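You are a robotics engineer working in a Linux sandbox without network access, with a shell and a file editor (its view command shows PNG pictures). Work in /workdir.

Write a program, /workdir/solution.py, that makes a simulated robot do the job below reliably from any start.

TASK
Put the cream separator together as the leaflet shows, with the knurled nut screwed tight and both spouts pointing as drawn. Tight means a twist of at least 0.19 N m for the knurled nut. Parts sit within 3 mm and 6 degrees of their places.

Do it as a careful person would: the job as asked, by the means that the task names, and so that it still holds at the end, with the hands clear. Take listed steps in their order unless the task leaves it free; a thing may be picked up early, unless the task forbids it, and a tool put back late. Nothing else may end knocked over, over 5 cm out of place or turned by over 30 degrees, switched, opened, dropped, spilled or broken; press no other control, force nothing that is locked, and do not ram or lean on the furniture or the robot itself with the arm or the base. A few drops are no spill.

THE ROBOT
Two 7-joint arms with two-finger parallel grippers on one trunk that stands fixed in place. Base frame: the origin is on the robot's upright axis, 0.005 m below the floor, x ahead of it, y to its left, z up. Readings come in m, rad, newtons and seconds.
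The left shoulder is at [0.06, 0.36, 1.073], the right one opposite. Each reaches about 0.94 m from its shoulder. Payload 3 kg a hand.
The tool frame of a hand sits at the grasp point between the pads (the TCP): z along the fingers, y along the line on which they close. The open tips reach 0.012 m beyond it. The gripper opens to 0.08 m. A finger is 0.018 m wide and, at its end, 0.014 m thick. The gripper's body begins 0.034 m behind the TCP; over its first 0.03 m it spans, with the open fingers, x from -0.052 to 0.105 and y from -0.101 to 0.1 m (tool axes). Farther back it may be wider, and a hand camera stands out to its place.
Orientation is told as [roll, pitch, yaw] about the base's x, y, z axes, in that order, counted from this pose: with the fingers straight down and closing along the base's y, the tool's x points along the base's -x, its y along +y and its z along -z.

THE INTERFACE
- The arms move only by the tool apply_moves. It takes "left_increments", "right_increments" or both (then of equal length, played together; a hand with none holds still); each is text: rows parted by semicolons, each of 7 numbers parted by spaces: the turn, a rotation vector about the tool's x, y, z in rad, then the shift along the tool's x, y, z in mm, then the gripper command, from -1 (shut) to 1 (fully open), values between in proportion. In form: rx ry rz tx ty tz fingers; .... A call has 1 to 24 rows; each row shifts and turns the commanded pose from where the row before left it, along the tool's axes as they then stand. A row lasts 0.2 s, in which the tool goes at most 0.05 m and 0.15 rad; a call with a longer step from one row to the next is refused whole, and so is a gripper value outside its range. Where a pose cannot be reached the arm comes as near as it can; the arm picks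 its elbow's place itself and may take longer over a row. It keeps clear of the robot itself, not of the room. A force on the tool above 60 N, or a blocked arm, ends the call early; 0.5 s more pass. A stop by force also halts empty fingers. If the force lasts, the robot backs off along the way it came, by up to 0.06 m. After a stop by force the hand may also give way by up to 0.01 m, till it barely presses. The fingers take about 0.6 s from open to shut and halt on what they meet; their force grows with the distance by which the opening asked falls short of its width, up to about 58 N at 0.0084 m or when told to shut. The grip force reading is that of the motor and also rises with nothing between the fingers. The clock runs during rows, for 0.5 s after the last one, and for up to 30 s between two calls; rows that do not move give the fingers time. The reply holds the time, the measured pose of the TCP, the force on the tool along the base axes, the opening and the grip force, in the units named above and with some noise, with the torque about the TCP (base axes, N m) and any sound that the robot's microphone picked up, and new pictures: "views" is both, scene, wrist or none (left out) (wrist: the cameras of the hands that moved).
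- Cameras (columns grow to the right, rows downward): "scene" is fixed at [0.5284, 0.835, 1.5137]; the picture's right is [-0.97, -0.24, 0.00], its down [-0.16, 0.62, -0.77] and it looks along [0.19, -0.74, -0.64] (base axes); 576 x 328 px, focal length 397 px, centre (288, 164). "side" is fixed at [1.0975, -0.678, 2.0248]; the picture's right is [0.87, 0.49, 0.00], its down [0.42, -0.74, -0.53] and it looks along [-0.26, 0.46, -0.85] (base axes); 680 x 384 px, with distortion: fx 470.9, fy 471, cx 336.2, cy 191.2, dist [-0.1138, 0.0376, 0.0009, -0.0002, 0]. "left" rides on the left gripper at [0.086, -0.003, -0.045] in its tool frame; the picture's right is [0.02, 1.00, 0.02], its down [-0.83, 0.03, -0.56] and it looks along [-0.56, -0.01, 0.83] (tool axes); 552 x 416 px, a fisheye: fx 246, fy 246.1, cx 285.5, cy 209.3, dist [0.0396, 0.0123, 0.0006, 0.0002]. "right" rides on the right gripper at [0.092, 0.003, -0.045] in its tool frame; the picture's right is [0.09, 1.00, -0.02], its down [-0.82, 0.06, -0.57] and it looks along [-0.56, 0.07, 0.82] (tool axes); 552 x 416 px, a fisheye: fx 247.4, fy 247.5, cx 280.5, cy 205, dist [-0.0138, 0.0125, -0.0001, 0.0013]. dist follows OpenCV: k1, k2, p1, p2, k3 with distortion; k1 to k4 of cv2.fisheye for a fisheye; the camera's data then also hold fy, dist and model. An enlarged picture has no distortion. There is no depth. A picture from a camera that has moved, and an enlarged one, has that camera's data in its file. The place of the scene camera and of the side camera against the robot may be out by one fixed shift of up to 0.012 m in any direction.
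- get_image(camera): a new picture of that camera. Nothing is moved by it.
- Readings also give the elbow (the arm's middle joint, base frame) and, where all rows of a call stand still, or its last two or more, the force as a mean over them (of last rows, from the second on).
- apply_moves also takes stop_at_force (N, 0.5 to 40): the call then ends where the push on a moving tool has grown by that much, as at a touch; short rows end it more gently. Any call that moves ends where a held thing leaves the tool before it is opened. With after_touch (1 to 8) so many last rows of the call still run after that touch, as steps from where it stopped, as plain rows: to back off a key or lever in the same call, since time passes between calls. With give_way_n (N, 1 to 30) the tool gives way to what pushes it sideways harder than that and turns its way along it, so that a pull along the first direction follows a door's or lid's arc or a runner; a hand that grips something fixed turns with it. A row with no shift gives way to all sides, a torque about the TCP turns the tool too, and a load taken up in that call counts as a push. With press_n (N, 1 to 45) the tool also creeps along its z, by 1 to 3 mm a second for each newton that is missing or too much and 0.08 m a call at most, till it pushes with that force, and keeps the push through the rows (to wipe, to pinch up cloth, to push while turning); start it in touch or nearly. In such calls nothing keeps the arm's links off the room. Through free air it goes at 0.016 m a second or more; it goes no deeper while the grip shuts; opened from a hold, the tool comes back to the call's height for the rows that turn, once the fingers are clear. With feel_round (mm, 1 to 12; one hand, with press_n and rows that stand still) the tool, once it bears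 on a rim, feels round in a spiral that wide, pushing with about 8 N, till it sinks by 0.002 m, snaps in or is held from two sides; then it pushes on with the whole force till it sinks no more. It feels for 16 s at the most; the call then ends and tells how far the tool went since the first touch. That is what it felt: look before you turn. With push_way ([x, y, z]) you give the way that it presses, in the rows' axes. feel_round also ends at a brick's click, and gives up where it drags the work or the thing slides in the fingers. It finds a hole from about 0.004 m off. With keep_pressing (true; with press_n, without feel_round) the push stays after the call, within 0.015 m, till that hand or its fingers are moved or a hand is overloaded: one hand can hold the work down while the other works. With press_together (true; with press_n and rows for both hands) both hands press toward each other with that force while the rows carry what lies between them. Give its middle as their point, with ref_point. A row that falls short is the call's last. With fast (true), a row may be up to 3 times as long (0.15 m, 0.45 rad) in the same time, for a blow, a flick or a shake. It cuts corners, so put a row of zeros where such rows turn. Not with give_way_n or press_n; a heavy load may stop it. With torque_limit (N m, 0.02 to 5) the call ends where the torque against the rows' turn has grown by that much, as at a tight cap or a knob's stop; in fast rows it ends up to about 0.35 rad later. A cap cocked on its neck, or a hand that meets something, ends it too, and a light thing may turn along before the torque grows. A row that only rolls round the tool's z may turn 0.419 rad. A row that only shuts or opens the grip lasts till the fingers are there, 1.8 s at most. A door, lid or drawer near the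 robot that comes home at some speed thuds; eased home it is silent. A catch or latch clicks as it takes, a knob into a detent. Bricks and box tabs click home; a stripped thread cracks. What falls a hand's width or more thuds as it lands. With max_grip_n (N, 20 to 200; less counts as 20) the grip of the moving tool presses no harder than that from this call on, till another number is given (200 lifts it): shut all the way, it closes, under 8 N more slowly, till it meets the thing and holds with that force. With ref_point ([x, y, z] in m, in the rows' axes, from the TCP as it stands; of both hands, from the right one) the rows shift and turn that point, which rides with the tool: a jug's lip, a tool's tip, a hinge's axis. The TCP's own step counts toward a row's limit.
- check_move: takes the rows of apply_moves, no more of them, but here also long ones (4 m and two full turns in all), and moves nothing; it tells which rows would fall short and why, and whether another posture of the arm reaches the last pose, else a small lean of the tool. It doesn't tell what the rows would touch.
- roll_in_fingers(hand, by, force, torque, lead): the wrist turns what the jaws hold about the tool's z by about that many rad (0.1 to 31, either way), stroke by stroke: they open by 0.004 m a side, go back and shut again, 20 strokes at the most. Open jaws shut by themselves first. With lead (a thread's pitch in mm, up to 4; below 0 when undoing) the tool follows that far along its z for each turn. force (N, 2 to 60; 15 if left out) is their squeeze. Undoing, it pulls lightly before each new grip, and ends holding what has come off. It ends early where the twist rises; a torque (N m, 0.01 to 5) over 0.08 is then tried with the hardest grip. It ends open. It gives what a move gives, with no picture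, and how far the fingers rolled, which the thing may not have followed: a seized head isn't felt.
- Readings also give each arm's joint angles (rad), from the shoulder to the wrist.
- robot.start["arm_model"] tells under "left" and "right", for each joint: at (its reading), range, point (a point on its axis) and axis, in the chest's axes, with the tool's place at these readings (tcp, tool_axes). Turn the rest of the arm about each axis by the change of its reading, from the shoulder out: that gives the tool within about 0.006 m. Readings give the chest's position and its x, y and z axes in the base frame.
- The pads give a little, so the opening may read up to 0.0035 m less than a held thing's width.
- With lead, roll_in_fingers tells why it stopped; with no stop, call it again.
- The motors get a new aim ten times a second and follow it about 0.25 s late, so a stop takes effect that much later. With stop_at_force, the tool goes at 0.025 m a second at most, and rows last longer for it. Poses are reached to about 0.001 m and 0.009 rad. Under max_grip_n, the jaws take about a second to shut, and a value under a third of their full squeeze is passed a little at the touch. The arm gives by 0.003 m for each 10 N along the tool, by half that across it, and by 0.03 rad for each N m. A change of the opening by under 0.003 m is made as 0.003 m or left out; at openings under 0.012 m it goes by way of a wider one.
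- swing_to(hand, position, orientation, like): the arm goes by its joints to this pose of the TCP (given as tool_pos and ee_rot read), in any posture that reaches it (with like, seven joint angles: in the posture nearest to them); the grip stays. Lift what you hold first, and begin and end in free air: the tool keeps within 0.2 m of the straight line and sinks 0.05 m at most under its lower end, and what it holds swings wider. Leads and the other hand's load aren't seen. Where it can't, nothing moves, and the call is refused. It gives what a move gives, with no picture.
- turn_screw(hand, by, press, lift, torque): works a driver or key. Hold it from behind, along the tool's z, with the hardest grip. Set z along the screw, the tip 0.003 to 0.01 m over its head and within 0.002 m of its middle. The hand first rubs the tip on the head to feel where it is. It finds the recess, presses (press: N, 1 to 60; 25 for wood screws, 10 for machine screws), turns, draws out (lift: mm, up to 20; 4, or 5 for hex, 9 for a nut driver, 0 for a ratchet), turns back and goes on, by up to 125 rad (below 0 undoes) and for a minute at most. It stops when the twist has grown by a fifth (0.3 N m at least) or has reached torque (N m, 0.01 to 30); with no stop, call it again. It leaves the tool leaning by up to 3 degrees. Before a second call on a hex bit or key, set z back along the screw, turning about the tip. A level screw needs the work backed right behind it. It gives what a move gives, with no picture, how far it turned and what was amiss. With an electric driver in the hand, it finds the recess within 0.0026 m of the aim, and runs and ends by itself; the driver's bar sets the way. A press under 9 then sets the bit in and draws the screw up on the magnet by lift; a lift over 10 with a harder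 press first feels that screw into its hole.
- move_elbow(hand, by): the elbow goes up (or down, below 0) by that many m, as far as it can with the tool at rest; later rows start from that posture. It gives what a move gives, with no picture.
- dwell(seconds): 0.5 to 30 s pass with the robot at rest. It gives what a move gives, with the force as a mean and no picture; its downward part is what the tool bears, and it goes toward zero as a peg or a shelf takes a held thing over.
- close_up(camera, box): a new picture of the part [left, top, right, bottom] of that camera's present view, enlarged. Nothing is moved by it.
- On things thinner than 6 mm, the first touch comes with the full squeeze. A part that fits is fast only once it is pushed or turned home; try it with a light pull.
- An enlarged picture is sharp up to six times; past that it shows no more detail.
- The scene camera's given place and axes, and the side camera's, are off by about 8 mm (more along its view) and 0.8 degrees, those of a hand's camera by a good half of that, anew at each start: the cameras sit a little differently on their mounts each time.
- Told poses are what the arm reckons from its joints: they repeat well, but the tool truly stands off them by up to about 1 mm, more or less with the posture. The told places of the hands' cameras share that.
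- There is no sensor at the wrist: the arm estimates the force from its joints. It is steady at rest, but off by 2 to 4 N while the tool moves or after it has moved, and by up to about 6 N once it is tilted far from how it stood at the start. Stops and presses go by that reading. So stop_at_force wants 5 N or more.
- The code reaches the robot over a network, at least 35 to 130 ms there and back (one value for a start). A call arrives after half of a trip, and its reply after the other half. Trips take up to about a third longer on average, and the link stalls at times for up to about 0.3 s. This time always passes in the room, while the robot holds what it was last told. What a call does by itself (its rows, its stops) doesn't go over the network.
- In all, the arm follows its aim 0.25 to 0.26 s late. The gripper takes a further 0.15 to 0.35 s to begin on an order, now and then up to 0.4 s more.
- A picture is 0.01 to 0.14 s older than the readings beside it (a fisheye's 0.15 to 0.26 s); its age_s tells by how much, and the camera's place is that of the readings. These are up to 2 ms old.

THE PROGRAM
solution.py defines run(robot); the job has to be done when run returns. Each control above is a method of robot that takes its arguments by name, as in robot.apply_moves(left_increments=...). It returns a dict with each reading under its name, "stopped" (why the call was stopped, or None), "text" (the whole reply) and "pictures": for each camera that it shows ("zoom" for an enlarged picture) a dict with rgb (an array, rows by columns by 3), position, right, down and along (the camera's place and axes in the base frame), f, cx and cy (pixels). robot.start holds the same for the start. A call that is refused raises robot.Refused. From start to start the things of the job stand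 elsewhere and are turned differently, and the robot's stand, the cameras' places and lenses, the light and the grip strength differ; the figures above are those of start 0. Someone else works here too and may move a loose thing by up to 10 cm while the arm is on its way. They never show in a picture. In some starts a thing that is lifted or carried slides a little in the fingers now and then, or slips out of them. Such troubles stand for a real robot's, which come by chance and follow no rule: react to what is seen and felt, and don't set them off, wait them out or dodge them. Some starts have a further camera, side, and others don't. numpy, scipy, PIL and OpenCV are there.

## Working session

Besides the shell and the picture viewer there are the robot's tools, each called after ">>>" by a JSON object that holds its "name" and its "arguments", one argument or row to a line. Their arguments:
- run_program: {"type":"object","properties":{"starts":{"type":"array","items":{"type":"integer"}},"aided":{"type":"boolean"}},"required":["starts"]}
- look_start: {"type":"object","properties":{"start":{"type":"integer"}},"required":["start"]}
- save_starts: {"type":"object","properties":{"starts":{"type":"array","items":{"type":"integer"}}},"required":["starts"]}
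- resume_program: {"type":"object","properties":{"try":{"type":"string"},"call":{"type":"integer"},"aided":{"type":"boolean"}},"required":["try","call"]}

Start 0 reads:
clock: 0.0
left_tool_pos: [0.6512, 0.1663, 1.1127]
left_ee_rot: [0.0, 0.0, 0.002]
left_wrist_force: [0.0, 0.0, 0.0]
left_torque: [0.0, 0.0, 0.0]
left_opening: 0.08
left_grip_force: 0.0
left_joint angles: [0.246, 0.202, 0.077, 1.7, -0.016, 1.239, 0.328]
left_elbow: [0.1981, 0.319, 1.366]
right_tool_pos: [0.4891, -0.2563, 1.049]
right_ee_rot: [0.0, 0.0, 0.0]
right_wrist_force: [0.0, 0.0, 0.0]
right_torque: [0.0, 0.0, 0.0]
right_opening: 0.08
right_grip_force: 0.0
right_joint angles: [0.098, -0.295, 0.134, 2.449, 0.047, 0.986, 0.201]
right_elbow: [0.045, -0.35, 1.399]
chest position: [0.0001, 0.0, 1.0728]
chest axes: [[1.0, -0.0001, 0.0], [0.0001, 1.0, 0.0], [0.0, 0.0, 1.0]]
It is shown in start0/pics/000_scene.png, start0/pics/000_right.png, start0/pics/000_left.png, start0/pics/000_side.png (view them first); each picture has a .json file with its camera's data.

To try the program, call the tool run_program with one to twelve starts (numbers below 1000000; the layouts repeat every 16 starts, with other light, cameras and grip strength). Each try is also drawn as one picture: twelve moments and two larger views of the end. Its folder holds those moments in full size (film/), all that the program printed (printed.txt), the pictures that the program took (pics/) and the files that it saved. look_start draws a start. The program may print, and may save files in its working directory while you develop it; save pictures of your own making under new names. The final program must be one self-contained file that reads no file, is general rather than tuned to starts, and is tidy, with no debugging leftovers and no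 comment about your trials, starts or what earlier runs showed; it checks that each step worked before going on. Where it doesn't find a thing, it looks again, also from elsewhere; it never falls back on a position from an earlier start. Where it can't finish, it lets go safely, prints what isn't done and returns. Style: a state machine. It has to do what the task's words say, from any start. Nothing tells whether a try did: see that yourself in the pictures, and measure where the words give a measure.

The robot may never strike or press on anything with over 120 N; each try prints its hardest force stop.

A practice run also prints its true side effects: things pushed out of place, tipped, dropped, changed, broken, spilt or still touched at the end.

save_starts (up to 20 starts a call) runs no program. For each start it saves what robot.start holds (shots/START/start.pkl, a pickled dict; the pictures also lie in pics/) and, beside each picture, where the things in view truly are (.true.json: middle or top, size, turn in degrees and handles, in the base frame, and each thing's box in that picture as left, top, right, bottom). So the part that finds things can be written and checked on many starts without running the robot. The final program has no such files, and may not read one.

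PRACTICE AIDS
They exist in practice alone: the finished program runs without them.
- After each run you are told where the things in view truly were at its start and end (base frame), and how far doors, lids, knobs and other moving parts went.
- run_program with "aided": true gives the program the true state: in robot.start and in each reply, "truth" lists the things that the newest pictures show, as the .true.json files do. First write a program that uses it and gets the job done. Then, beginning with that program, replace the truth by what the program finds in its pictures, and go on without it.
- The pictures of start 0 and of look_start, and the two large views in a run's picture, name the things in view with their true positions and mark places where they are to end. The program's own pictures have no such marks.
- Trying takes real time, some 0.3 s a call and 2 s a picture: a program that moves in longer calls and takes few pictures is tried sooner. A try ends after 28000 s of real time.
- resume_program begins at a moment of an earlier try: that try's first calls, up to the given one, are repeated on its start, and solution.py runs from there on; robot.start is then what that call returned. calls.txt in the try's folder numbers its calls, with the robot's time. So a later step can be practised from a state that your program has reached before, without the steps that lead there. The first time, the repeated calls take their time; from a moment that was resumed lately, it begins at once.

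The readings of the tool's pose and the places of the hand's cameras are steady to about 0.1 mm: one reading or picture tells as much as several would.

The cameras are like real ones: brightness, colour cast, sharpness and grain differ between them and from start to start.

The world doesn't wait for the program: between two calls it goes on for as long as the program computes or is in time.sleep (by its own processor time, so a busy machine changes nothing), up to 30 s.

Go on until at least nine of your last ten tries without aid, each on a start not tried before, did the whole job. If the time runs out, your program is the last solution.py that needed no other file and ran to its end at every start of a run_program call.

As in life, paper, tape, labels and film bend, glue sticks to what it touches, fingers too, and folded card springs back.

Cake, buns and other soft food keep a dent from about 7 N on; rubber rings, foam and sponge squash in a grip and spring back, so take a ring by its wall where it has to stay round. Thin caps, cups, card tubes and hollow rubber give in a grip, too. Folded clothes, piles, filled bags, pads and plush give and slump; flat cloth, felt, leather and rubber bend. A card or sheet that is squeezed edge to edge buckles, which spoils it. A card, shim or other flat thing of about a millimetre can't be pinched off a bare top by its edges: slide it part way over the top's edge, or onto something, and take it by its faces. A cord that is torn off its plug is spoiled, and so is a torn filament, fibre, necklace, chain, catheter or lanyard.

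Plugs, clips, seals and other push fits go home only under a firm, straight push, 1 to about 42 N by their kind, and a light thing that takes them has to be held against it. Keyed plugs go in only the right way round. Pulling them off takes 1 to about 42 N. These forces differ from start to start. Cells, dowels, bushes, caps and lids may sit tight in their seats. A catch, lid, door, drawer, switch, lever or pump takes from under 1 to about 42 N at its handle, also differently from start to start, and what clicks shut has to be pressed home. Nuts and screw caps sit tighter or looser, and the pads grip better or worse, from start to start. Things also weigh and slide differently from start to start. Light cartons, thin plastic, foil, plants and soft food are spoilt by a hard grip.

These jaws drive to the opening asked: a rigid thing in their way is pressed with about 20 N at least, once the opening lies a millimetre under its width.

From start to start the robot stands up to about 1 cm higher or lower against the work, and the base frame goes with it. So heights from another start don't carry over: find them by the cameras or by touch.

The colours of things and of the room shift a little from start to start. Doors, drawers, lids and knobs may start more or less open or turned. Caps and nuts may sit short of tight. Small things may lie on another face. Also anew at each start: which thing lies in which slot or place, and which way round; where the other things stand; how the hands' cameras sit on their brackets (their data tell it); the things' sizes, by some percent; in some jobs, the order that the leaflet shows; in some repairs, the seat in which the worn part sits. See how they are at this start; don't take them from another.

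```bash
cd /workdir; ls -laR . | head -50; for f in start0/pics/*.json; do echo $f; cat $f; echo; done; nproc; free -g; python3 -c "import cv2, numpy, scipy; print(cv2.__version__, numpy.__version__, scipy.__version__)"
```

```text
.:
total 16
drwxr-xr-x  4 agent agent 4096 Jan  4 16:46 .
drwxr-xr-x 22 root  root  4096 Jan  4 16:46 ..
drwxr-xr-x  2 agent agent 4096 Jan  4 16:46 pics
drwxr-xr-x  3 agent agent 4096 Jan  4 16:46 start0

./pics:
total 8
drwxr-xr-x 2 agent agent 4096 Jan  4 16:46 .
drwxr-xr-x 4 agent agent 4096 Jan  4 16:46 ..

./start0:
total 12
drwxr-xr-x 3 agent agent 4096 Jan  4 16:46 .
drwxr-xr-x 4 agent agent 4096 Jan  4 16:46 ..
drwxr-xr-x 2 agent agent 4096 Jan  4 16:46 pics

./start0/pics:
total 1472
drwxr-xr-x 2 agent agent   4096 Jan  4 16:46 .
drwxr-xr-x 3 agent agent   4096 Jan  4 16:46 ..
-rw-r--r-- 1 agent agent    274 Jan  1  1970 000_left.json
-rw-r--r-- 1 agent agent 390876 Jan  1  1970 000_left.png
-rw-r--r-- 1 agent agent    276 Jan  1  1970 000_right.json
-rw-r--r-- 1 agent agent 326003 Jan  1  1970 000_right.png
-rw-r--r-- 1 agent agent    197 Jan  1  1970 000_scene.json
-rw-r--r-- 1 agent agent 313279 Jan  1  1970 000_scene.png
-rw-r--r-- 1 agent agent    276 Jan  1  1970 000_side.json
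-rw-r--r-- 1 agent agent 445664 Jan  1  1970 000_side.png
start0/pics/000_left.json
{"position": [0.5649, 0.1639, 1.1572], "right": [-0.0169, 0.9996, -0.0238], "down": [0.829, 0.0272, 0.5586], "along": [0.5589, -0.0103, -0.8291], "f": 246.0, "cx": 285.5, "cy": 209.3, "fy": 246.1, "dist": [0.0396, 0.0123, 0.0006, 0.0002], "model": "fisheye", "age_s": 0.187}
start0/pics/000_right.json
{"position": [0.3976, -0.2534, 1.0929], "right": [-0.0907, 0.9956, 0.0201], "down": [0.8224, 0.0635, 0.5653], "along": [0.5616, 0.0678, -0.8246], "f": 247.4, "cx": 280.5, "cy": 205.0, "fy": 247.5, "dist": [-0.0138, 0.0125, -0.0001, 0.0013], "model": "fisheye", "age_s": 0.232}
start0/pics/000_scene.json
{"position": [0.5284, 0.835, 1.5137], "right": [-0.9696, -0.2447, 0.0], "down": [-0.157, 0.6219, -0.7672], "along": [0.1877, -0.7439, -0.6414], "f": 397.4, "cx": 288.0, "cy": 164.0, "age_s": 0.047}
start0/pics/000_side.json
{"position": [1.0975, -0.678, 2.0248], "right": [0.8694, 0.4941, 0.0], "down": [0.4197, -0.7385, -0.5277], "along": [-0.2607, 0.4588, -0.8494], "f": 470.9, "cx": 336.2, "cy": 191.2, "fy": 471.0, "dist": [-0.1138, 0.0376, 0.0009, -0.0002, 0], "model": "radial", "age_s": 0.092}
2
               total        used        free      shared  buff/cache   available
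Mem:               3           0           3           0           0           3
Swap:              0           0           0
4.12.0 2.3.5 1.16.1
```

View /workdir/start0/pics/000_scene.png

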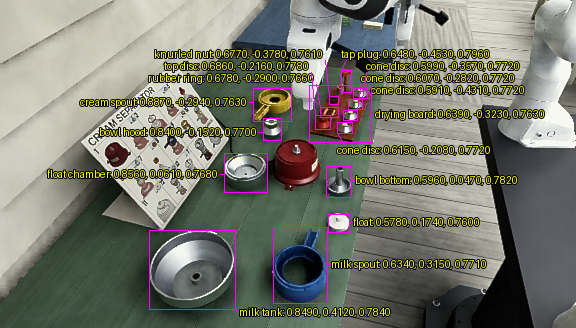

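View /workdir/start0/pics/000_right.png

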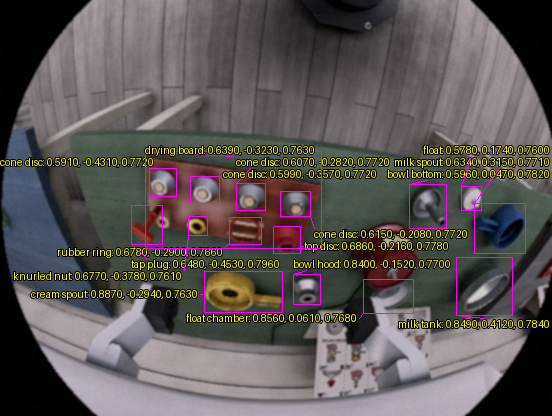

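View /workdir/start0/pics/000_left.png

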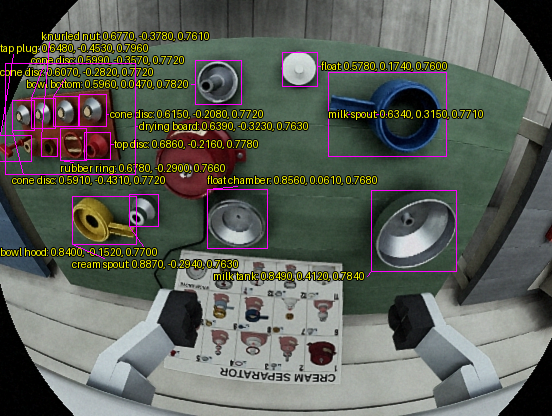

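View /workdir/start0/pics/000_side.png

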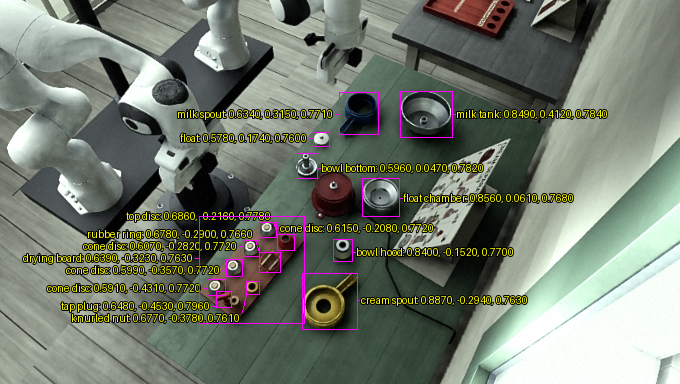

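>>> {"name": "save_starts", "arguments": {
  "starts": [0,1,2,3,4,5,6,7,8,9,10,11,12,13,14,15]
}}

```text
shots/0: start.pkl, pics/000_scene.true.json, pics/000_right.true.json, pics/000_left.true.json, pics/000_side.true.json
shots/1: start.pkl, pics/000_scene.true.json, pics/000_right.true.json, pics/000_left.true.json, pics/000_side.true.json
shots/2: start.pkl, pics/000_scene.true.json, pics/000_right.true.json, pics/000_left.true.json, pics/000_side.true.json
shots/3: start.pkl, pics/000_scene.true.json, pics/000_right.true.json, pics/000_left.true.json, pics/000_side.true.json
shots/4: start.pkl, pics/000_scene.true.json, pics/000_right.true.json, pics/000_left.true.json, pics/000_side.true.json
shots/5: start.pkl, pics/000_scene.true.json, pics/000_right.true.json, pics/000_left.true.json, pics/000_side.true.json
shots/6: start.pkl, pics/000_scene.true.json, pics/000_right.true.json, pics/000_left.true.json, pics/000_side.true.json
shots/7: start.pkl, pics/000_scene.true.json, pics/000_right.true.json, pics/000_left.true.json, pics/000_side.true.json
shots/8: start.pkl, pics/000_scene.true.json, pics/000_right.true.json, pics/000_left.true.json, pics/000_side.true.json
shots/9: start.pkl, pics/000_scene.true.json, pics/000_right.true.json, pics/000_left.true.json, pics/000_side.true.json
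shots/10: start.pkl, pics/000_scene.true.json, pics/000_right.true.json, pics/000_left.true.json, pics/000_side.true.json
shots/11: start.pkl, pics/000_scene.true.json, pics/000_right.true.json, pics/000_left.true.json, pics/000_side.true.json
shots/12: start.pkl, pics/000_scene.true.json, pics/000_right.true.json, pics/000_left.true.json, pics/000_side.true.json
shots/13: start.pkl, pics/000_scene.true.json, pics/000_right.true.json, pics/000_left.true.json, pics/000_side.true.json
shots/14: start.pkl, pics/000_scene.true.json, pics/000_right.true.json, pics/000_left.true.json, pics/000_side.true.json
shots/15: start.pkl, pics/000_scene.true.json, pics/000_right.true.json, pics/000_left.true.json, pics/000_side.true.json
```

>>> {"name": "look_start", "arguments": {
  "start": 1
}}

```text
clock: 0.0
left_tool_pos: [0.5924, 0.183, 1.1273]
left_ee_rot: [-0.002, 0.0, 0.0]
left_wrist_force: [0.0, 0.0, 0.0]
left_torque: [0.0, 0.0, 0.0]
left_opening: 0.0799
left_grip_force: 0.0
left_joint angles: [0.23, 0.005, 0.091, 1.916, 0.002, 1.22, 0.321]
left_elbow: [0.1399, 0.334, 1.3891]
right_tool_pos: [0.6032, -0.2622, 1.1068]
right_ee_rot: [0.0, 0.0, 0.002]
right_wrist_force: [0.0, 0.0, 0.0]
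right_torque: [0.0, 0.0, 0.0]
right_opening: 0.0799
right_grip_force: 0.1
right_joint angles: [0.099, -0.012, 0.079, 1.99, 0.0, 1.162, 0.176]
right_elbow: [0.137, -0.3459, 1.39]
chest position: [0.0001, 0.0, 1.0731]
chest axes: [[1.0, 0.0001, 0.0], [-0.0001, 1.0, 0.0], [0.0, 0.0, 1.0]]
pictures: runs/002_start1/pics/000_scene.png, runs/002_start1/pics/000_right.png, runs/002_start1/pics/000_left.png, runs/002_start1/pics/000_side.png
```

```bash
cd /workdir; cat shots/0/pics/000_side.true.json | python3 -c "
import json,sys
d=json.load(sys.stdin)
print(type(d))
for t in (d if isinstance(d,list) else d.items()): print(t)
"; python3 -c "
import pickle
d=pickle.load(open('shots/0/start.pkl','rb'))
for k,v in d.items():
    if k=='pictures':
        for c,p in v.items(): print(c,{kk:(vv.shape if kk=='rgb' else vv) for kk,vv in p.items()})
    else: print(k,v)
"; ls shots/*/pics | head -30; pip list 2>/dev/null; which gcc g++ cc
```

```text
<class 'dict'>
('time_s', 0.0)
('things', [{'name': 'bowl bottom', 'centre': [0.596, 0.047, 0.782], 'size': [0.066, 0.066, 0.074], 'yaw': -91.0, 'tilt': 0, 'foot_top_z': [0.745, 0.819], 'box': [297, 153, 317, 178]}, {'name': 'rubber ring', 'centre': [0.678, -0.29, 0.766], 'corners': [[0.696, -0.312, 0.764], [0.7, -0.271, 0.767], [0.663, -0.266, 0.764], [0.655, -0.307, 0.767]], 'top_z': 0.768, 'box': [259, 252, 280, 272]}, {'name': 'cone disc', 'centre': [0.615, -0.208, 0.772], 'size': [0.048, 0.048, 0.016], 'yaw': -163.0, 'tilt': 0, 'foot_top_z': [0.764, 0.78], 'box': [259, 222, 276, 237]}, {'name': 'cone disc', 'centre': [0.607, -0.282, 0.772], 'size': [0.048, 0.048, 0.016], 'yaw': -16.0, 'tilt': 0, 'foot_top_z': [0.764, 0.78], 'box': [243, 240, 259, 256]}, {'name': 'cone disc', 'centre': [0.599, -0.357, 0.772], 'size': [0.048, 0.048, 0.016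], 'yaw': -140.0, 'tilt': 0, 'foot_top_z': [0.764, 0.78], 'box': [226, 259, 242, 276]}, {'name': 'cone disc', 'centre': [0.591, -0.431, 0.772], 'size': [0.048, 0.048, 0.016], 'yaw': -45.0, 'tilt': 0, 'foot_top_z': [0.764, 0.78], 'box': [207, 279, 225, 295]}, {'name': 'top disc', 'centre': [0.686, -0.216, 0.778], 'size': [0.048, 0.048, 0.029], 'yaw': -99.0, 'tilt': 0, 'foot_top_z': [0.764, 0.793], 'box': [277, 234, 294, 250]}, {'name': 'bowl hood', 'centre': [0.84, -0.152, 0.77], 'size': [0.058, 0.058, 0.05], 'yaw': -92.0, 'tilt': 0, 'foot_top_z': [0.745, 0.795], 'box': [333, 239, 352, 261]}, {'name': 'milk spout', 'centre': [0.634, 0.315, 0.771], 'size': [0.183, 0.115, 0.052], 'yaw': -94.0, 'tilt': 0, 'foot_top_z': [0.745, 0.797], 'box': [339, 92, 378, 134]}, {'name': 'cream spout', 'centre': [0.887, -0.294, 0.763], 'size': [0.183, 0.115, 0.036], 'yaw': 75.0, 'tilt': 0, 'foot_top_z': [0.745, 0.781], 'box': [302, 273, 357, 329]}, {'name': 'float chamber', 'centre': [0.856, 0.061, 0.768], 'size': [0.115, 0.115, 0.046], 'yaw': -142.0, 'tilt': 0, 'foot_top_z': [0.745, 0.791], 'box': [362, 178, 399, 216]}, {'name': 'float', 'centre': [0.578, 0.174, 0.76], 'size': [0.052, 0.052, 0.03], 'yaw': -109.0, 'tilt': 0, 'foot_top_z': [0.745, 0.775], 'box': [313, 132, 329, 146]}, {'name': 'milk tank', 'centre': [0.849, 0.412, 0.784], 'size': [0.17, 0.17, 0.078], 'yaw': -86.0, 'tilt': 0, 'foot_top_z': [0.745, 0.823], 'box': [400, 91, 452, 137]}, {'name': 'tap plug', 'centre': [0.648, -0.453, 0.796], 'size': [0.04, 0.019, 0.082], 'yaw': -130.0, 'tilt': 0, 'foot_top_z': [0.755, 0.837], 'box': [216, 291, 231, 307]}, {'name': 'knurled nut', 'centre': [0.677, -0.378, 0.761], 'size': [0.034, 0.034, 0.012], 'yaw': 103.0, 'tilt': 0, 'foot_top_z': [0.755, 0.767], 'box': [246, 281, 259, 294]}, {'name':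 'drying board', 'centre': [0.639, -0.323, 0.763], 'size': [0.299, 0.144, 0.037], 'yaw': -96.0, 'tilt': 0, 'foot_top_z': [0.745, 0.782], 'box': [199, 216, 304, 323]}])
stopped None
text clock: 0.0
left_tool_pos: [0.6512, 0.1663, 1.1127]
left_ee_rot: [0.0, 0.0, 0.002]
left_wrist_force: [0.0, 0.0, 0.0]
left_torque: [0.0, 0.0, 0.0]
left_opening: 0.08
left_grip_force: 0.0
left_joint angles: [0.246, 0.202, 0.077, 1.7, -0.016, 1.239, 0.328]
left_elbow: [0.1981, 0.319, 1.366]
right_tool_pos: [0.4891, -0.2563, 1.049]
right_ee_rot: [0.0, 0.0, 0.0]
right_wrist_force: [0.0, 0.0, 0.0]
right_torque: [0.0, 0.0, 0.0]
right_opening: 0.08
right_grip_force: 0.0
right_joint angles: [0.098, -0.295, 0.134, 2.449, 0.047, 0.986, 0.201]
right_elbow: [0.045, -0.35, 1.399]
chest position: [0.0001, 0.0, 1.0728]
chest axes: [[1.0, -0.0001, 0.0], [0.0001, 1.0, 0.0], [0.0, 0.0, 1.0]]
clock 0.0
left_tool_pos [0.6512, 0.1663, 1.1127]
left_ee_rot [0.0, 0.0, 0.002]
left_wrist_force [0.0, 0.0, 0.0]
left_torque [0.0, 0.0, 0.0]
left_opening 0.08
left_grip_force 0.0
left_joint angles [0.246, 0.202, 0.077, 1.7, -0.016, 1.239, 0.328]
left_elbow [0.1981, 0.319, 1.366]
right_tool_pos [0.4891, -0.2563, 1.049]
right_ee_rot [0.0, 0.0, 0.0]
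right_wrist_force [0.0, 0.0, 0.0]
right_torque [0.0, 0.0, 0.0]
right_opening 0.08
right_grip_force 0.0
right_joint angles [0.098, -0.295, 0.134, 2.449, 0.047, 0.986, 0.201]
right_elbow [0.045, -0.35, 1.399]
chest position [0.0001, 0.0, 1.0728]
chest axes [[1.0, -0.0001, 0.0], [0.0001, 1.0, 0.0], [0.0, 0.0, 1.0]]
scene {'position': array([0.5284, 0.835 , 1.5137]), 'right': array([-0.9696, -0.2447,  0.    ]), 'down': array([-0.157 ,  0.6219, -0.7672]), 'along': array([ 0.1877, -0.7439, -0.6414]), 'f': 397.4, 'cx': 288.0, 'cy': 164.0, 'age_s': 0.047, 'rgb': (328, 576, 3)}
right {'position': array([ 0.3976, -0.2534,  1.0929]), 'right': array([-0.0907,  0.9956,  0.0201]), 'down': array([0.8224, 0.0635, 0.5653]), 'along': array([ 0.5616,  0.0678, -0.8246]), 'f': 247.4, 'cx': 280.5, 'cy': 205.0, 'fy': 247.5, 'dist': array([-0.0138,  0.0125, -0.0001,  0.0013]), 'model': 'fisheye', 'age_s': 0.232, 'rgb': (416, 552, 3)}
left {'position': array([0.5649, 0.1639, 1.1572]), 'right': array([-0.0169,  0.9996, -0.0238]), 'down': array([0.829 , 0.0272, 0.5586]), 'along': array([ 0.5589, -0.0103, -0.8291]), 'f': 246.0, 'cx': 285.5, 'cy': 209.3, 'fy': 246.1, 'dist': array([0.0396, 0.0123, 0.0006, 0.0002]), 'model': 'fisheye', 'age_s': 0.187, 'rgb': (416, 552, 3)}
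side {'position': array([ 1.0975, -0.678 ,  2.0248]), 'right': array([0.8694, 0.4941, 0.    ]), 'down': array([ 0.4197, -0.7385, -0.5277]), 'along': array([-0.2607,  0.4588, -0.8494]), 'f': 470.9, 'cx': 336.2, 'cy': 191.2, 'fy': 471.0, 'dist': array([-0.1138,  0.0376,  0.0009, -0.0002,  0.    ]), 'model': 'radial', 'age_s': 0.092, 'rgb': (384, 680, 3)}
arm_model {'left': {'at': [0.24679, 0.20159, 0.07645, 1.69978, -0.01571, 1.24006, 0.32882], 'range': [[-2.86234, 2.86234], [-1.72788, 1.72788], [-2.86234, 2.86234], [0.10472, 3.03687], [-2.86234, 2.86234], [-0.57596, 3.12414], [-3.64774, 2.07694]], 'point': [[0.06, 0.36, 0.0], [0.06, 0.36, 0.0], [0.1214, 0.3445, 0.3096], [0.198, 0.3187, 0.2931], [0.5678, 0.1948, 0.2468], [0.5678, 0.1948, 0.2468], [0.6512, 0.1664, 0.1398]], 'axis': [[0.0, 0.0, -1.0], [0.2443, 0.9697, 0.0], [-0.1942, 0.0489, -0.9797], [0.3161, 0.9486, -0.0153], [-0.8959, 0.3038, 0.324], [0.321, 0.9471, -0.0005], [-0.0006, 0.0007, 1.0]], 'slides': [False, False, False, False, False, False, False], 'tcp': [0.6512, 0.1664, 0.0398], 'tool_axes': [[-1.0, -0.002, -0.0006], [-0.002, 1.0, -0.0007], [0.0006, -0.0007, -1.0]]}, 'right': {'at': [0.09721, -0.29514, 0.13439, 2.44817, 0.04712, 0.98681, 0.19984], 'range': [[-2.86234, 2.86234], [-1.72788, 1.72788], [-2.86234, 2.86234], [0.10472, 3.03687], [-2.86234, 2.86234], [-0.57596, 3.12414], [-3.64774, 2.07694]], 'point': [[0.06, -0.36, 0.0], [0.06, -0.36, 0.0], [-0.0315, -0.3689, 0.3023], [0.0453, -0.3503, 0.3261], [0.403, -0.2738, 0.183], [0.403, -0.2738, 0.183], [0.4892, -0.2563, 0.076]], 'axis': [[0.0, 0.0, 1.0], [-0.0971, 0.9953, 0.0], [-0.2895, -0.0282, 0.9568], [-0.2238, 0.9738, -0.039], [0.8174, 0.1658, -0.5516], [-0.1986, 0.9801, 0.0003], [-0.0004, 0.0002, -1.0]], 'slides': [False, False, False, False, False, False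, False], 'tcp': [0.4891, -0.2563, -0.024], 'tool_axes': [[-1.0, -0.0001, 0.0004], [-0.0001, 1.0, 0.0002], [-0.0004, 0.0002, -1.0]]}}
shots/0/pics:
000_left.json
000_left.png
000_left.true.json
000_right.json
000_right.png
000_right.true.json
000_scene.json
000_scene.png
000_scene.true.json
000_side.json
000_side.png
000_side.true.json

shots/1/pics:
000_left.json
000_left.png
000_left.true.json
000_right.json
000_right.png
000_right.true.json
000_scene.json
000_scene.png
000_scene.true.json
000_side.json
000_side.png
000_side.true.json

shots/10/pics:
000_left.jsonwhich: no gcc in (/usr/local/sbin:/usr/local/bin:/usr/sbin:/usr/bin:/sbin:/bin)
which: no g++ in (/usr/local/sbin:/usr/local/bin:/usr/sbin:/usr/bin:/sbin:/bin)
which: no cc in (/usr/local/sbin:/usr/local/bin:/usr/sbin:/usr/bin:/sbin:/bin)
```

View /workdir/runs/002_start1/pics/000_side.png

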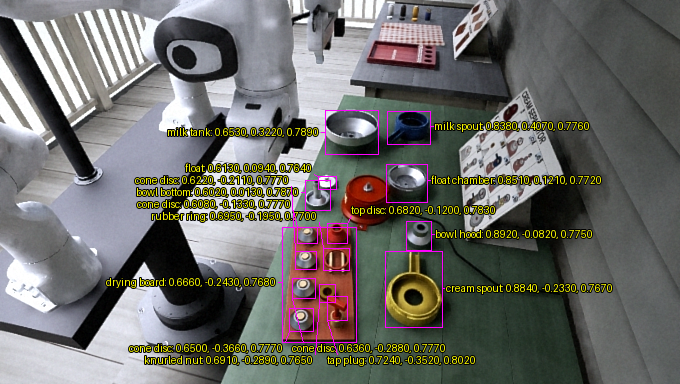

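```bash
cd /workdir; mkdir -p dev; cat > dev/summ.py <<'E'
import json,glob,pickle
for s in range(16):
    T={}
    for f in glob.glob(f'shots/{s}/pics/*.true.json'):
        for t in json.load(open(f))['things']:
            T[(t['name'],tuple(t.get('centre',t.get('top',[]))))]=t
    d=pickle.load(open(f'shots/{s}/start.pkl','rb'))
    print('== start',s,d['left_tool_pos'],d['right_tool_pos'],list(d['pictures']), [ (p['rgb'].shape, p['f'], p.get('model')) for p in d['pictures'].values()])
    for k in sorted(T):
        t=T[k]; print('  ',t['name'],t.get('centre'),t.get('size'),t.get('yaw'),t.get('tilt'),t.get('foot_top_z',t.get('top_z')))
E
python3 dev/summ.py | head -110
python3 - <<'E'
import cv2,numpy as np
for cam in ['scene','side']:
    ims=[cv2.resize(cv2.imread(f'/workdir/shots/{s}/pics/000_{cam}.png'),(480,273)) for s in range(16)]
    cv2.imwrite(f'/workdir/dev/m_{cam}.png',np.vstack([np.hstack(ims[i*4:i*4+4]) for i in range(4)]))
E
```

```text
== start 0 [0.6512, 0.1663, 1.1127] [0.4891, -0.2563, 1.049] ['scene', 'right', 'left', 'side'] [((328, 576, 3), 397.4, None), ((416, 552, 3), 247.4, 'fisheye'), ((416, 552, 3), 246.0, 'fisheye'), ((384, 680, 3), 470.9, 'radial')]
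   bowl bottom [0.596, 0.047, 0.782] [0.066, 0.066, 0.074] -91.0 0 [0.745, 0.819]
   bowl hood [0.84, -0.152, 0.77] [0.058, 0.058, 0.05] -92.0 0 [0.745, 0.795]
   cone disc [0.591, -0.431, 0.772] [0.048, 0.048, 0.016] -45.0 0 [0.764, 0.78]
   cone disc [0.599, -0.357, 0.772] [0.048, 0.048, 0.016] -140.0 0 [0.764, 0.78]
   cone disc [0.607, -0.282, 0.772] [0.048, 0.048, 0.016] -16.0 0 [0.764, 0.78]
   cone disc [0.615, -0.208, 0.772] [0.048, 0.048, 0.016] -163.0 0 [0.764, 0.78]
   cream spout [0.887, -0.294, 0.763] [0.183, 0.115, 0.036] 75.0 0 [0.745, 0.781]
   drying board [0.639, -0.323, 0.763] [0.299, 0.144, 0.037] -96.0 0 [0.745, 0.782]
   float [0.578, 0.174, 0.76] [0.052, 0.052, 0.03] -109.0 0 [0.745, 0.775]
   float chamber [0.856, 0.061, 0.768] [0.115, 0.115, 0.046] -142.0 0 [0.745, 0.791]
   knurled nut [0.677, -0.378, 0.761] [0.034, 0.034, 0.012] 103.0 0 [0.755, 0.767]
   milk spout [0.634, 0.315, 0.771] [0.183, 0.115, 0.052] -94.0 0 [0.745, 0.797]
   milk tank [0.849, 0.412, 0.784] [0.17, 0.17, 0.078] -86.0 0 [0.745, 0.823]
   rubber ring [0.678, -0.29, 0.766] None None None 0.768
   tap plug [0.648, -0.453, 0.796] [0.04, 0.019, 0.082] -130.0 0 [0.755, 0.837]
   top disc [0.686, -0.216, 0.778] [0.048, 0.048, 0.029] -99.0 0 [0.764, 0.793]
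== start 1 [0.5924, 0.183, 1.1273] [0.6032, -0.2622, 1.1068] ['scene', 'right', 'left', 'side'] [((328, 576, 3), 450.6, None), ((416, 552, 3), 271.4, 'fisheye'), ((416, 552, 3), 243.6, 'fisheye'), ((384, 680, 3), 367.4, 'radial')]
   bowl bottom [0.602, 0.013, 0.787] [0.069, 0.069, 0.078] -122.0 0 [0.748, 0.826]
   bowl hood [0.892, -0.082, 0.775] [0.061, 0.061, 0.053] -118.0 0 [0.748, 0.801]
   cone disc [0.608, -0.133, 0.777] [0.05, 0.05, 0.017] 74.0 0 [0.768, 0.785]
   cone disc [0.622, -0.211, 0.777] [0.05, 0.05, 0.017] -114.0 0 [0.768, 0.785]
   cone disc [0.636, -0.288, 0.777] [0.05, 0.05, 0.017] -59.0 0 [0.768, 0.785]
   cone disc [0.65, -0.366, 0.777] [0.05, 0.05, 0.017] 59.0 0 [0.768, 0.785]
   cream spout [0.884, -0.233, 0.767] [0.192, 0.121, 0.038] 90.0 0 [0.748, 0.786]
   drying board [0.666, -0.243, 0.768] [0.315, 0.151, 0.039] -80.0 0 [0.748, 0.787]
   float [0.613, 0.094, 0.764] [0.055, 0.055, 0.032] -50.0 0 [0.748, 0.78]
   float chamber [0.851, 0.121, 0.772] [0.121, 0.121, 0.048] -118.0 0 [0.748, 0.797]
   knurled nut [0.691, -0.289, 0.765] [0.036, 0.036, 0.013] 69.0 0 [0.759, 0.771]
   milk spout [0.838, 0.407, 0.776] [0.192, 0.121, 0.055] -124.0 0 [0.748, 0.803]
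   milk tank [0.653, 0.322, 0.789] [0.179, 0.179, 0.082] -128.0 0 [0.748, 0.83]
   rubber ring [0.695, -0.195, 0.77] None None None 0.771
   tap plug [0.724, -0.352, 0.802] [0.042, 0.02, 0.086] 161.0 0 [0.759, 0.845]
   top disc [0.682, -0.12, 0.783] [0.05, 0.05, 0.03] -108.0 0 [0.768, 0.799]
== start 2 [0.5867, 0.2083, 1.0259] [0.6167, -0.2473, 1.0284] ['scene', 'right', 'left', 'side'] [((328, 576, 3), 297.6, None), ((416, 552, 3), 252.6, 'fisheye'), ((416, 552, 3), 260.1, 'fisheye'), ((384, 680, 3), 480.4, 'radial')]
   bowl bottom [0.832, -0.001, 0.786] [0.071, 0.071, 0.079] -68.0 0 [0.746, 0.825]
   bowl hood [0.575, 0.141, 0.773] [0.063, 0.063, 0.054] -101.0 0 [0.746, 0.8]
   cone disc [0.603, -0.076, 0.775] [0.051, 0.051, 0.017] -106.0 0 [0.766, 0.784]
   cone disc [0.628, -0.152, 0.775] [0.051, 0.051, 0.017] -73.0 0 [0.766, 0.784]
   cone disc [0.652, -0.229, 0.775] [0.051, 0.051, 0.017] 9.0 0 [0.766, 0.784]
   cone disc [0.677, -0.305, 0.775] [0.051, 0.051, 0.017] 77.0 0 [0.766, 0.784]
   cream spout [0.896, -0.234, 0.765] [0.196, 0.123, 0.039] 132.0 0 [0.746, 0.785]
   drying board [0.677, -0.179, 0.766] [0.322, 0.154, 0.04] -72.0 0 [0.746, 0.786]
   float [0.663, 0.212, 0.762] [0.056, 0.056, 0.032] -92.0 0 [0.746, 0.778]
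   float chamber [0.799, 0.225, 0.771] [0.123, 0.123, 0.049] -120.0 0 [0.746, 0.795]
   knurled nut [0.719, -0.214, 0.763] [0.036, 0.036, 0.013] -35.0 0 [0.757, 0.77]
   milk spout [0.726, 0.514, 0.774] [0.196, 0.123, 0.056] -84.0 0 [0.746, 0.802]
   milk tank [0.573, 0.399, 0.788] [0.182, 0.182, 0.084] -77.0 0 [0.746, 0.83]
   rubber ring [0.701, -0.127, 0.768] None None None 0.769
   tap plug [0.746, -0.259, 0.801] [0.043, 0.02, 0.088] 52.0 0 [0.757, 0.845]
   top disc [0.677, -0.052, 0.782] [0.051, 0.051, 0.031] 56.0 0 [0.766, 0.798]
== start 3 [0.6527, 0.2215, 1.1106] [0.5417, -0.3272, 1.0289] ['scene', 'right', 'left', 'side'] [((328, 576, 3), 450.6, None), ((416, 552, 3), 235.9, 'fisheye'), ((416, 552, 3), 253.5, 'fisheye'), ((384, 680, 3), 485.2, 'radial')]
   bowl bottom [0.808, -0.12, 0.783] [0.063, 0.063, 0.071] -103.0 0 [0.748, 0.818]
   bowl hood [0.677, 0.063, 0.771] [0.056, 0.056, 0.048] -52.0 0 [0.748, 0.795]
   cone disc [0.567, -0.384, 0.773] [0.046, 0.046, 0.015] 41.0 0 [0.766, 0.781]
   cone disc [0.577, -0.313, 0.773] [0.046, 0.046, 0.015] -177.0 0 [0.766, 0.781]
   cone disc [0.587, -0.242, 0.773] [0.046, 0.046, 0.015] -154.0 0 [0.766, 0.781]
   cone disc [0.596, -0.171, 0.773] [0.046, 0.046, 0.015] 55.0 0 [0.766, 0.781]
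   cream spout [0.818, -0.274, 0.765] [0.175, 0.11, 0.034] 73.0 0 [0.748, 0.782]
   drying board [0.616, -0.282, 0.765] [0.286, 0.137, 0.035] -98.0 0 [0.748, 0.783]
   float [0.583, 0.092, 0.762] [0.05, 0.05, 0.029] -98.0 0 [0.748, 0.776]
   float chamber [0.804, 0.166, 0.77] [0.11, 0.11, 0.044] -70.0 0 [0.748, 0.791]
   knurled nut [0.666, -0.307, 0.763] [0.032, 0.032, 0.011] -131.0 0 [0.757, 0.769]
   milk spout [0.624, 0.255, 0.772] [0.175, 0.11, 0.05] -74.0 0 [0.748, 0.797]
   milk tank [0.82, 0.363, 0.785] [0.162, 0.162, 0.074] -99.0 0 [0.748, 0.822]
   rubber ring [0.656, -0.249, 0.768] None None None 0.769
   tap plug [0.649, -0.378, 0.796] [0.038, 0.018, 0.078] -48.0 0 [0.757, 0.835]
   top disc [0.664, -0.18, 0.78] [0.046, 0.046, 0.028] -149.0 0 [0.766, 0.793]
== start 4 [0.5693, 0.2491, 1.0199] [0.6398, -0.2588, 1.0867] ['scene', 'right', 'left', 'side'] [((328, 576, 3), 355.7, None), ((416, 552, 3), 264.2, 'fisheye'), ((416, 552, 3), 256.5, 'fisheye'), ((384, 680, 3), 398.0, 'radial')]
   bowl bottom [0.802, -0.149, 0.766] [0.063, 0.063, 0.071] -74.0 0 [0.731, 0.801]
   bowl hood [0.596, -0.041, 0.754] [0.056, 0.056, 0.048] -68.0 0 [0.731, 0.778]
   cone disc [0.587, -0.376, 0.756] [0.046, 0.046, 0.015] 67.0 0 [0.749, 0.764]
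   cone disc [0.589, -0.305, 0.756] [0.046, 0.046, 0.015] 61.0 0 [0.749, 0.764]
   cone disc [0.59, -0.233, 0.756] [0.046, 0.046, 0.015] 134.0 0 [0.749, 0.764]
   cone disc [0.592, -0.162, 0.756] [0.046, 0.046, 0.015] -86.0 0 [0.749, 0.764]
   cream spout [0.645, 0.304, 0.748] [0.175, 0.11, 0.034] 57.0 0 [0.731, 0.765]
   drying board [0.624, -0.27, 0.748] [0.286, 0.137, 0.035] -91.0 0 [0.731, 0.766]
   float [0.67, 0.102, 0.745] [0.05, 0.05, 0.029] -91.0 0 [0.731, 0.759]
   float chamber [0.786, 0.108, 0.753] [0.11, 0.11, 0.044] -65.0 0 [0.731, 0.774]
   knurled nut [0.647, -0.301, 0.746] [0.032, 0.032, 0.011] -72.0 0 [0.74, 0.752]
   milk spout [0.864, -0.318, 0.755] [0.175, 0.11, 0.05] -55.0 0 [0.731, 0.78]
   milk tank [0.783, 0.289, 0.768] [0.162, 0.162, 0.074] -94.0 0 [0.731, 0.805]
   rubber ring [0.659, -0.235, 0.751] None None None 0.752
   tap plug [0.659, -0.359, 0.779] [0.038, 0.018, 0.078] 159.0 0 [0.74, 0.818]
   top disc [0.661, -0.164, 0.763] [0.046, 0.046, 0.028] -118.0 0 [0.749, 0.776]
== start 5 [0.4857, 0.0064, 1.0531] [0.3624, -0.4044, 1.1252] ['scene', 'right', 'left', 'side'] [((328, 576, 3), 422.7, None), ((416, 552, 3), 262.1, 'fisheye'), ((416, 552, 3), 233.5, 'fisheye'), ((384, 680, 3), 504.9, 'radial')]
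   bowl bottom [0.751, -0.285, 0.783] [0.061, 0.061, 0.068] -137.0 0 [0.749, 0.817]
   bowl hood [0.592, -0.056, 0.772] [0.054, 0.054, 0.046] -100.0 0 [0.749, 0.795]
   cone disc [0.475, -0.565, 0.774] [0.044, 0.044, 0.015] 77.0 0 [0.766, 0.781]
   cone disc [0.482, -0.496, 0.774] [0.044, 0.044, 0.015] -102.0 0 [0.766, 0.781]
   cone disc [0.489, -0.427, 0.774] [0.044, 0.044, 0.015] -109.0 0 [0.766, 0.781]
   cone disc [0.496, -0.358, 0.774] [0.044, 0.044, 0.015] -102.0 0 [0.766, 0.781]
   cream spout [0.781, -0.479, 0.766] [0.169, 0.106, 0.033] 54.0 0 [0.749, 0.782]
   drying board [0.519, -0.465, 0.766] [0.277, 0.133, 0.034] -96.0 0 [0.749, 0.783]
   float [0.695, -0.008, 0.763] [0.048, 0.048, 0.028] -90.0 0 [0.749, 0.777]
   float chamber [0.844, 0.001, 0.77] [0.106, 0.106, 0.043] -124.0 0 [0.749, 0.791]
   knurled nut [0.54, -0.514, 0.764] [0.031, 0.031, 0.011] -92.0 0 [0.758, 0.769]
   milk spout [0.66, 0.17, 0.773] [0.169, 0.106, 0.048] -125.0 0 [0.749, 0.797]
   milk tank [0.843, 0.18, 0.785] [0.157, 0.157, 0.072] -91.0 0 [0.749, 0.821]
   rubber ring [0.551, -0.433, 0.768] None None None 0.77
   tap plug [0.568, -0.562, 0.796] [0.037, 0.018, 0.076] 147.0 0 [0.758, 0.834]
   top disc [0.562, -0.364, 0.78] [0.044, 0.044, 0.027] -168.0 0 [0.766, 0.793]
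== start 6 [0.6238, 0.2754, 1.0337] [0.5717, -0.2441, 1.0817] ['scene', 'right', 'left', 'side'] [((328, 576, 3), 359.1, None), ((416, 552, 3), 252.2, 'fisheye'), ((416, 552, 3), 268.2, 'fisheye'), ((384, 680, 3), 494.9, 'radial')]
   bowl bottom [0.847, -0.061, 0.783] [0.061, 0.061, 0.068] -55.0 0 [0.749, 0.817]
   bowl hood [0.608, -0.019, 0.772] [0.054, 0.054, 0.046] -109.0 0 [0.749, 0.795]
   cone disc [0.616, -0.129, 0.774] [0.044, 0.044, 0.015] 1.0 0 [0.766, 0.781]
   cone disc [0.63, -0.197, 0.774] [0.044, 0.044, 0.015] 7.0 0 [0.766, 0.781]
   cone disc [0.644, -0.265, 0.774] [0.044, 0.044, 0.015] -62.0 0 [0.766, 0.781]
   cone disc [0.658, -0.333, 0.774] [0.044, 0.044, 0.015] -27.0 0 [0.766, 0.781]
   cream spout [0.918, -0.231, 0.765] [0.169, 0.106, 0.033] 73.0 0 [0.749, 0.782]
```

View /workdir/dev/m_scene.png

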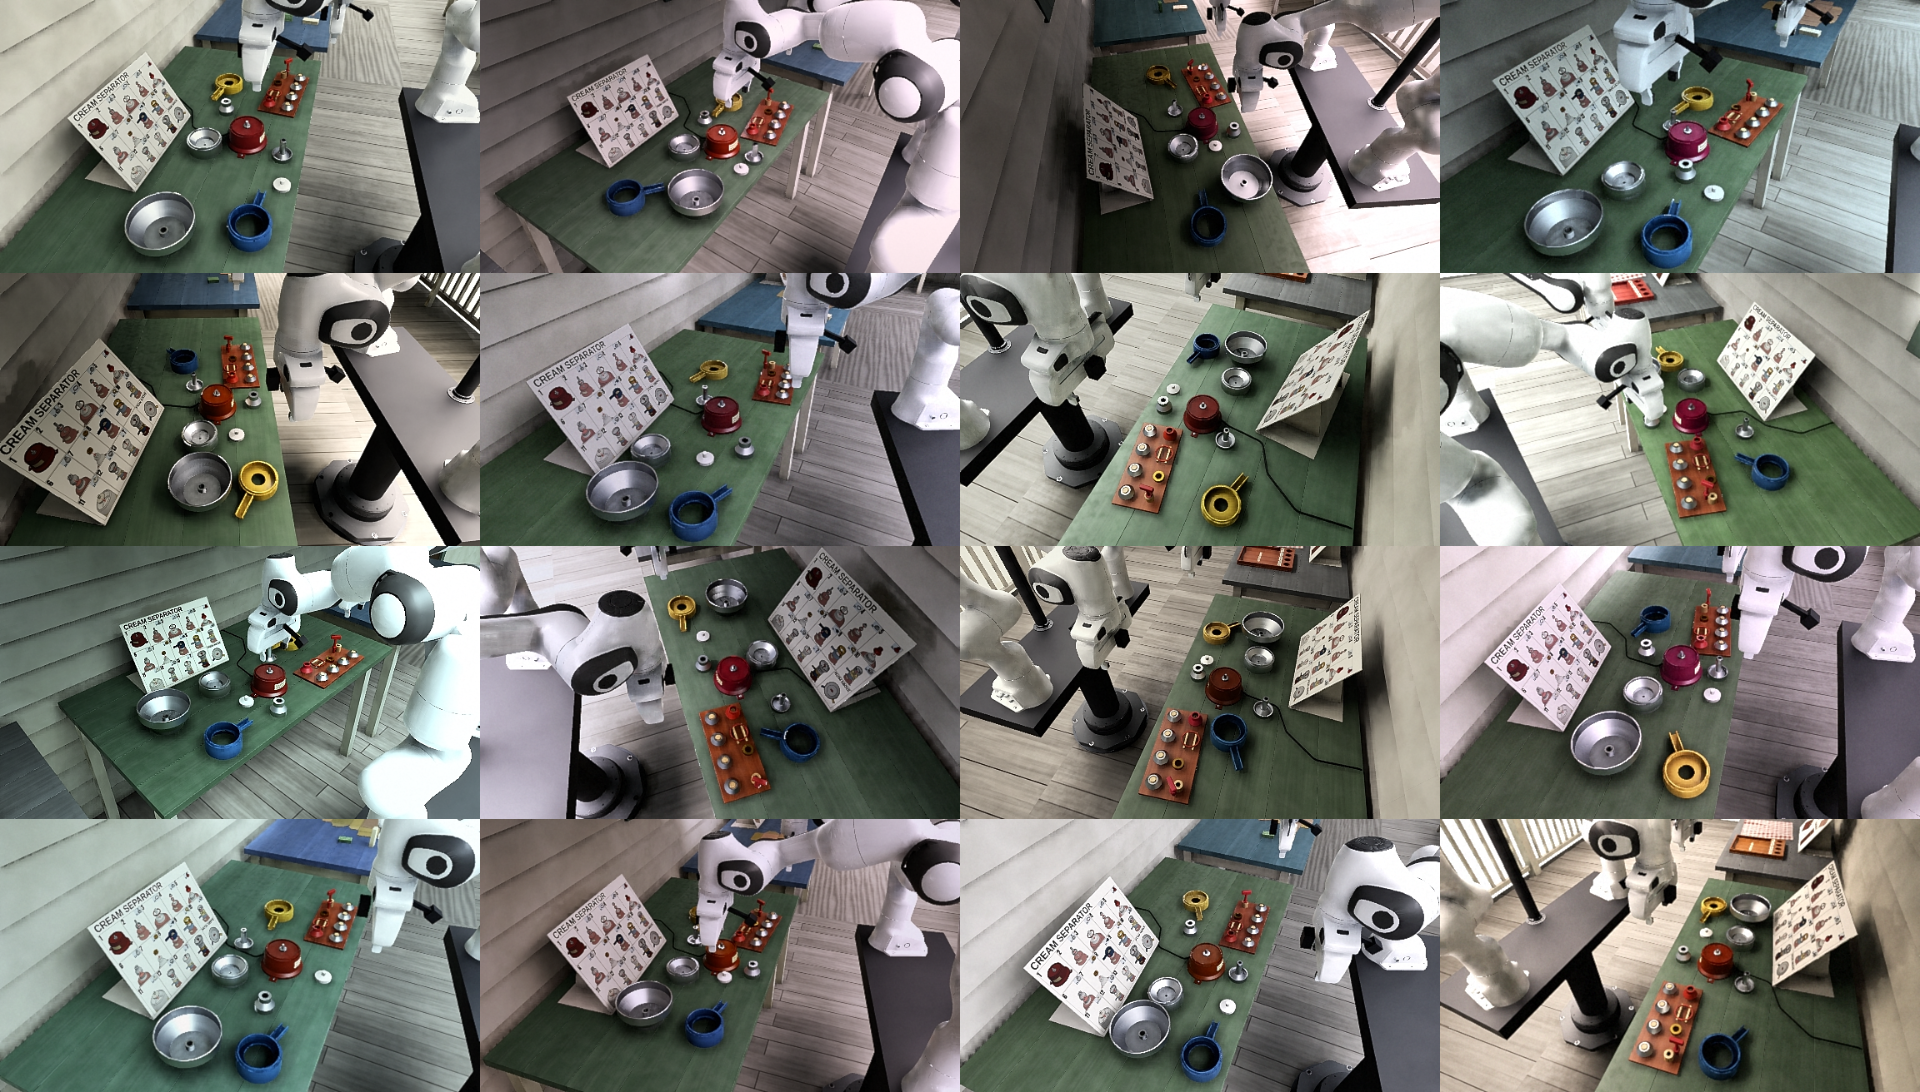

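```bash
cd /workdir; cat > solution.py <<'E'
import numpy as np
def run(robot):
    print([a for a in dir(robot) if not a.startswith('_')])
    for cam,box in [('left',[160,250,350,400]),('left',[160,250,260,325]),('left',[250,250,350,325]),('left',[160,320,260,395]),('left',[250,320,350,395]),('scene',[75,70,235,230]),('left',[150,120,250,200]),('right',[130,150,330,260])]:
        r=robot.close_up(camera=cam,box=box)
        p=r['pictures']['zoom']
        print({k:(v.shape if k=='rgb' else v) for k,v in p.items()}, r.get('clock'))
    print(r['text'])
    print(r.keys())
E
```

```text
(no output)
```

>>> {"name": "run_program", "arguments": {
  "starts": [0],
  "aided": true
}}

```text
start 0: the program ran to its end; ended at 0 s after 8 calls; force stops 0; side effects: none; picture: runs/003_start0/film.png
truly, at the start (base frame, m): bowl bottom middle [0.596, 0.047, 0.782], turned -91.0 degrees; rubber ring middle [0.678, -0.29, 0.766]; cone disc middle [0.615, -0.208, 0.772], turned -163.0 degrees; cone disc middle [0.607, -0.282, 0.772], turned -16.0 degrees; cone disc middle [0.599, -0.357, 0.772], turned -140.0 degrees; cone disc middle [0.591, -0.431, 0.772], turned -45.0 degrees; top disc middle [0.686, -0.216, 0.778], turned -99.0 degrees; bowl hood middle [0.84, -0.152, 0.77], turned -92.0 degrees; milk spout middle [0.634, 0.315, 0.771], turned -94.0 degrees; cream spout middle [0.887, -0.294, 0.763], turned 75.0 degrees; float chamber middle [0.856, 0.061, 0.768], turned -142.0 degrees; float middle [0.578, 0.174, 0.76], turned -109.0 degrees; milk tank middle [0.849, 0.412, 0.784], turned -86.0 degrees; tap plug middle [0.648, -0.453, 0.796], turned -130.0 degrees; knurled nut middle [0.677, -0.378, 0.761], turned 103.0 degrees; drying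 board middle [0.639, -0.323, 0.763], turned -96.0 degrees
truly, at the end (base frame, m): bowl bottom middle [0.596, 0.047, 0.782], turned -91.0 degrees; rubber ring middle [0.678, -0.29, 0.766]; cone disc middle [0.615, -0.208, 0.772], turned -163.0 degrees; cone disc middle [0.607, -0.282, 0.772], turned -16.0 degrees; cone disc middle [0.599, -0.357, 0.772], turned -140.0 degrees; cone disc middle [0.591, -0.431, 0.772], turned -45.0 degrees; top disc middle [0.686, -0.216, 0.778], turned -99.0 degrees; bowl hood middle [0.84, -0.152, 0.77], turned -92.0 degrees; milk spout middle [0.634, 0.315, 0.771], turned -94.0 degrees; cream spout middle [0.887, -0.294, 0.763], turned 75.0 degrees; float chamber middle [0.856, 0.061, 0.768], turned -142.0 degrees; float middle [0.578, 0.174, 0.76], turned -109.0 degrees; milk tank middle [0.849, 0.412, 0.784], turned -86.0 degrees; tap plug middle [0.648, -0.453, 0.796], turned -130.0 degrees; knurled nut middle [0.677, -0.378, 0.761], turned 103.0 degrees; drying board middle [0.639, -0.323, 0.763], turned -96.0 degrees
['Refused', 'start']
{'position': array([0.5649, 0.164 , 1.1572]), 'right': array([-0.0174,  0.9996, -0.0239]), 'down': array([0.8292, 0.0277, 0.5583]), 'along': array([ 0.5587, -0.01  , -0.8293]), 'f': 547.5, 'cx': 373.2, 'cy': -53.6, 'age_s': 0.204, 'rgb': (552, 552, 3)} None
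{'position': array([0.5649, 0.1641, 1.1572]), 'right': array([-0.0177,  0.9996, -0.0239]), 'down': array([0.8292, 0.0279, 0.5583]), 'along': array([ 0.5587, -0.0099, -0.8293]), 'f': 1128.9, 'cx': 670.1, 'cy': -127.7, 'age_s': 0.187, 'rgb': (552, 552, 3)} None
{'position': array([0.5649, 0.1642, 1.1572]), 'right': array([-0.0177,  0.9996, -0.0239]), 'down': array([0.8291, 0.028 , 0.5583]), 'along': array([ 0.5587, -0.0099, -0.8293]), 'f': 1249.4, 'cx': 194.0, 'cy': -149.4, 'age_s': 0.203, 'rgb': (552, 552, 3)} None
{'position': array([0.5649, 0.1642, 1.1572]), 'right': array([-0.0177,  0.9996, -0.0239]), 'down': array([0.8291, 0.028 , 0.5584]), 'along': array([ 0.5588, -0.0099, -0.8293]), 'f': 980.6, 'cx': 660.4, 'cy': -448.0, 'age_s': 0.187, 'rgb': (552, 552, 3)} None
{'position': array([0.5649, 0.1642, 1.1572]), 'right': array([-0.0177,  0.9996, -0.0239]), 'down': array([0.8291, 0.0279, 0.5584]), 'along': array([ 0.5588, -0.0099, -0.8292]), 'f': 1110.8, 'cx': 193.4, 'cy': -505.6, 'age_s': 0.203, 'rgb': (552, 552, 3)} None
{'position': array([0.5284, 0.835 , 1.5137]), 'right': array([-0.9696, -0.2447,  0.    ]), 'down': array([-0.157 ,  0.6219, -0.7672]), 'along': array([ 0.1877, -0.7439, -0.6414]), 'f': 814.7, 'cx': 560.6, 'cy': 192.7, 'age_s': 0.08, 'rgb': (328, 576, 3)} None
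{'position': array([0.5649, 0.1641, 1.1572]), 'right': array([-0.0175,  0.9996, -0.0239]), 'down': array([0.829 , 0.0278, 0.5585]), 'along': array([ 0.5589, -0.01  , -0.8292]), 'f': 1135.8, 'cx': 717.0, 'cy': 533.8, 'age_s': 0.203, 'rgb': (552, 552, 3)} None
{'position': array([ 0.3976, -0.2533,  1.0929]), 'right': array([-0.0906,  0.9956,  0.0203]), 'down': array([0.8224, 0.0633, 0.5653]), 'along': array([ 0.5616,  0.0679, -0.8246]), 'f': 599.8, 'cx': 427.9, 'cy': 275.8, 'age_s': 0.23, 'rgb': (552, 552, 3)} None
2.42 times; it has an f, cx and cy of its own
dict_keys(['stopped', 'text', '2.42 times; it has an f, cx and cy of its own', 'truth', 'pictures'])
```

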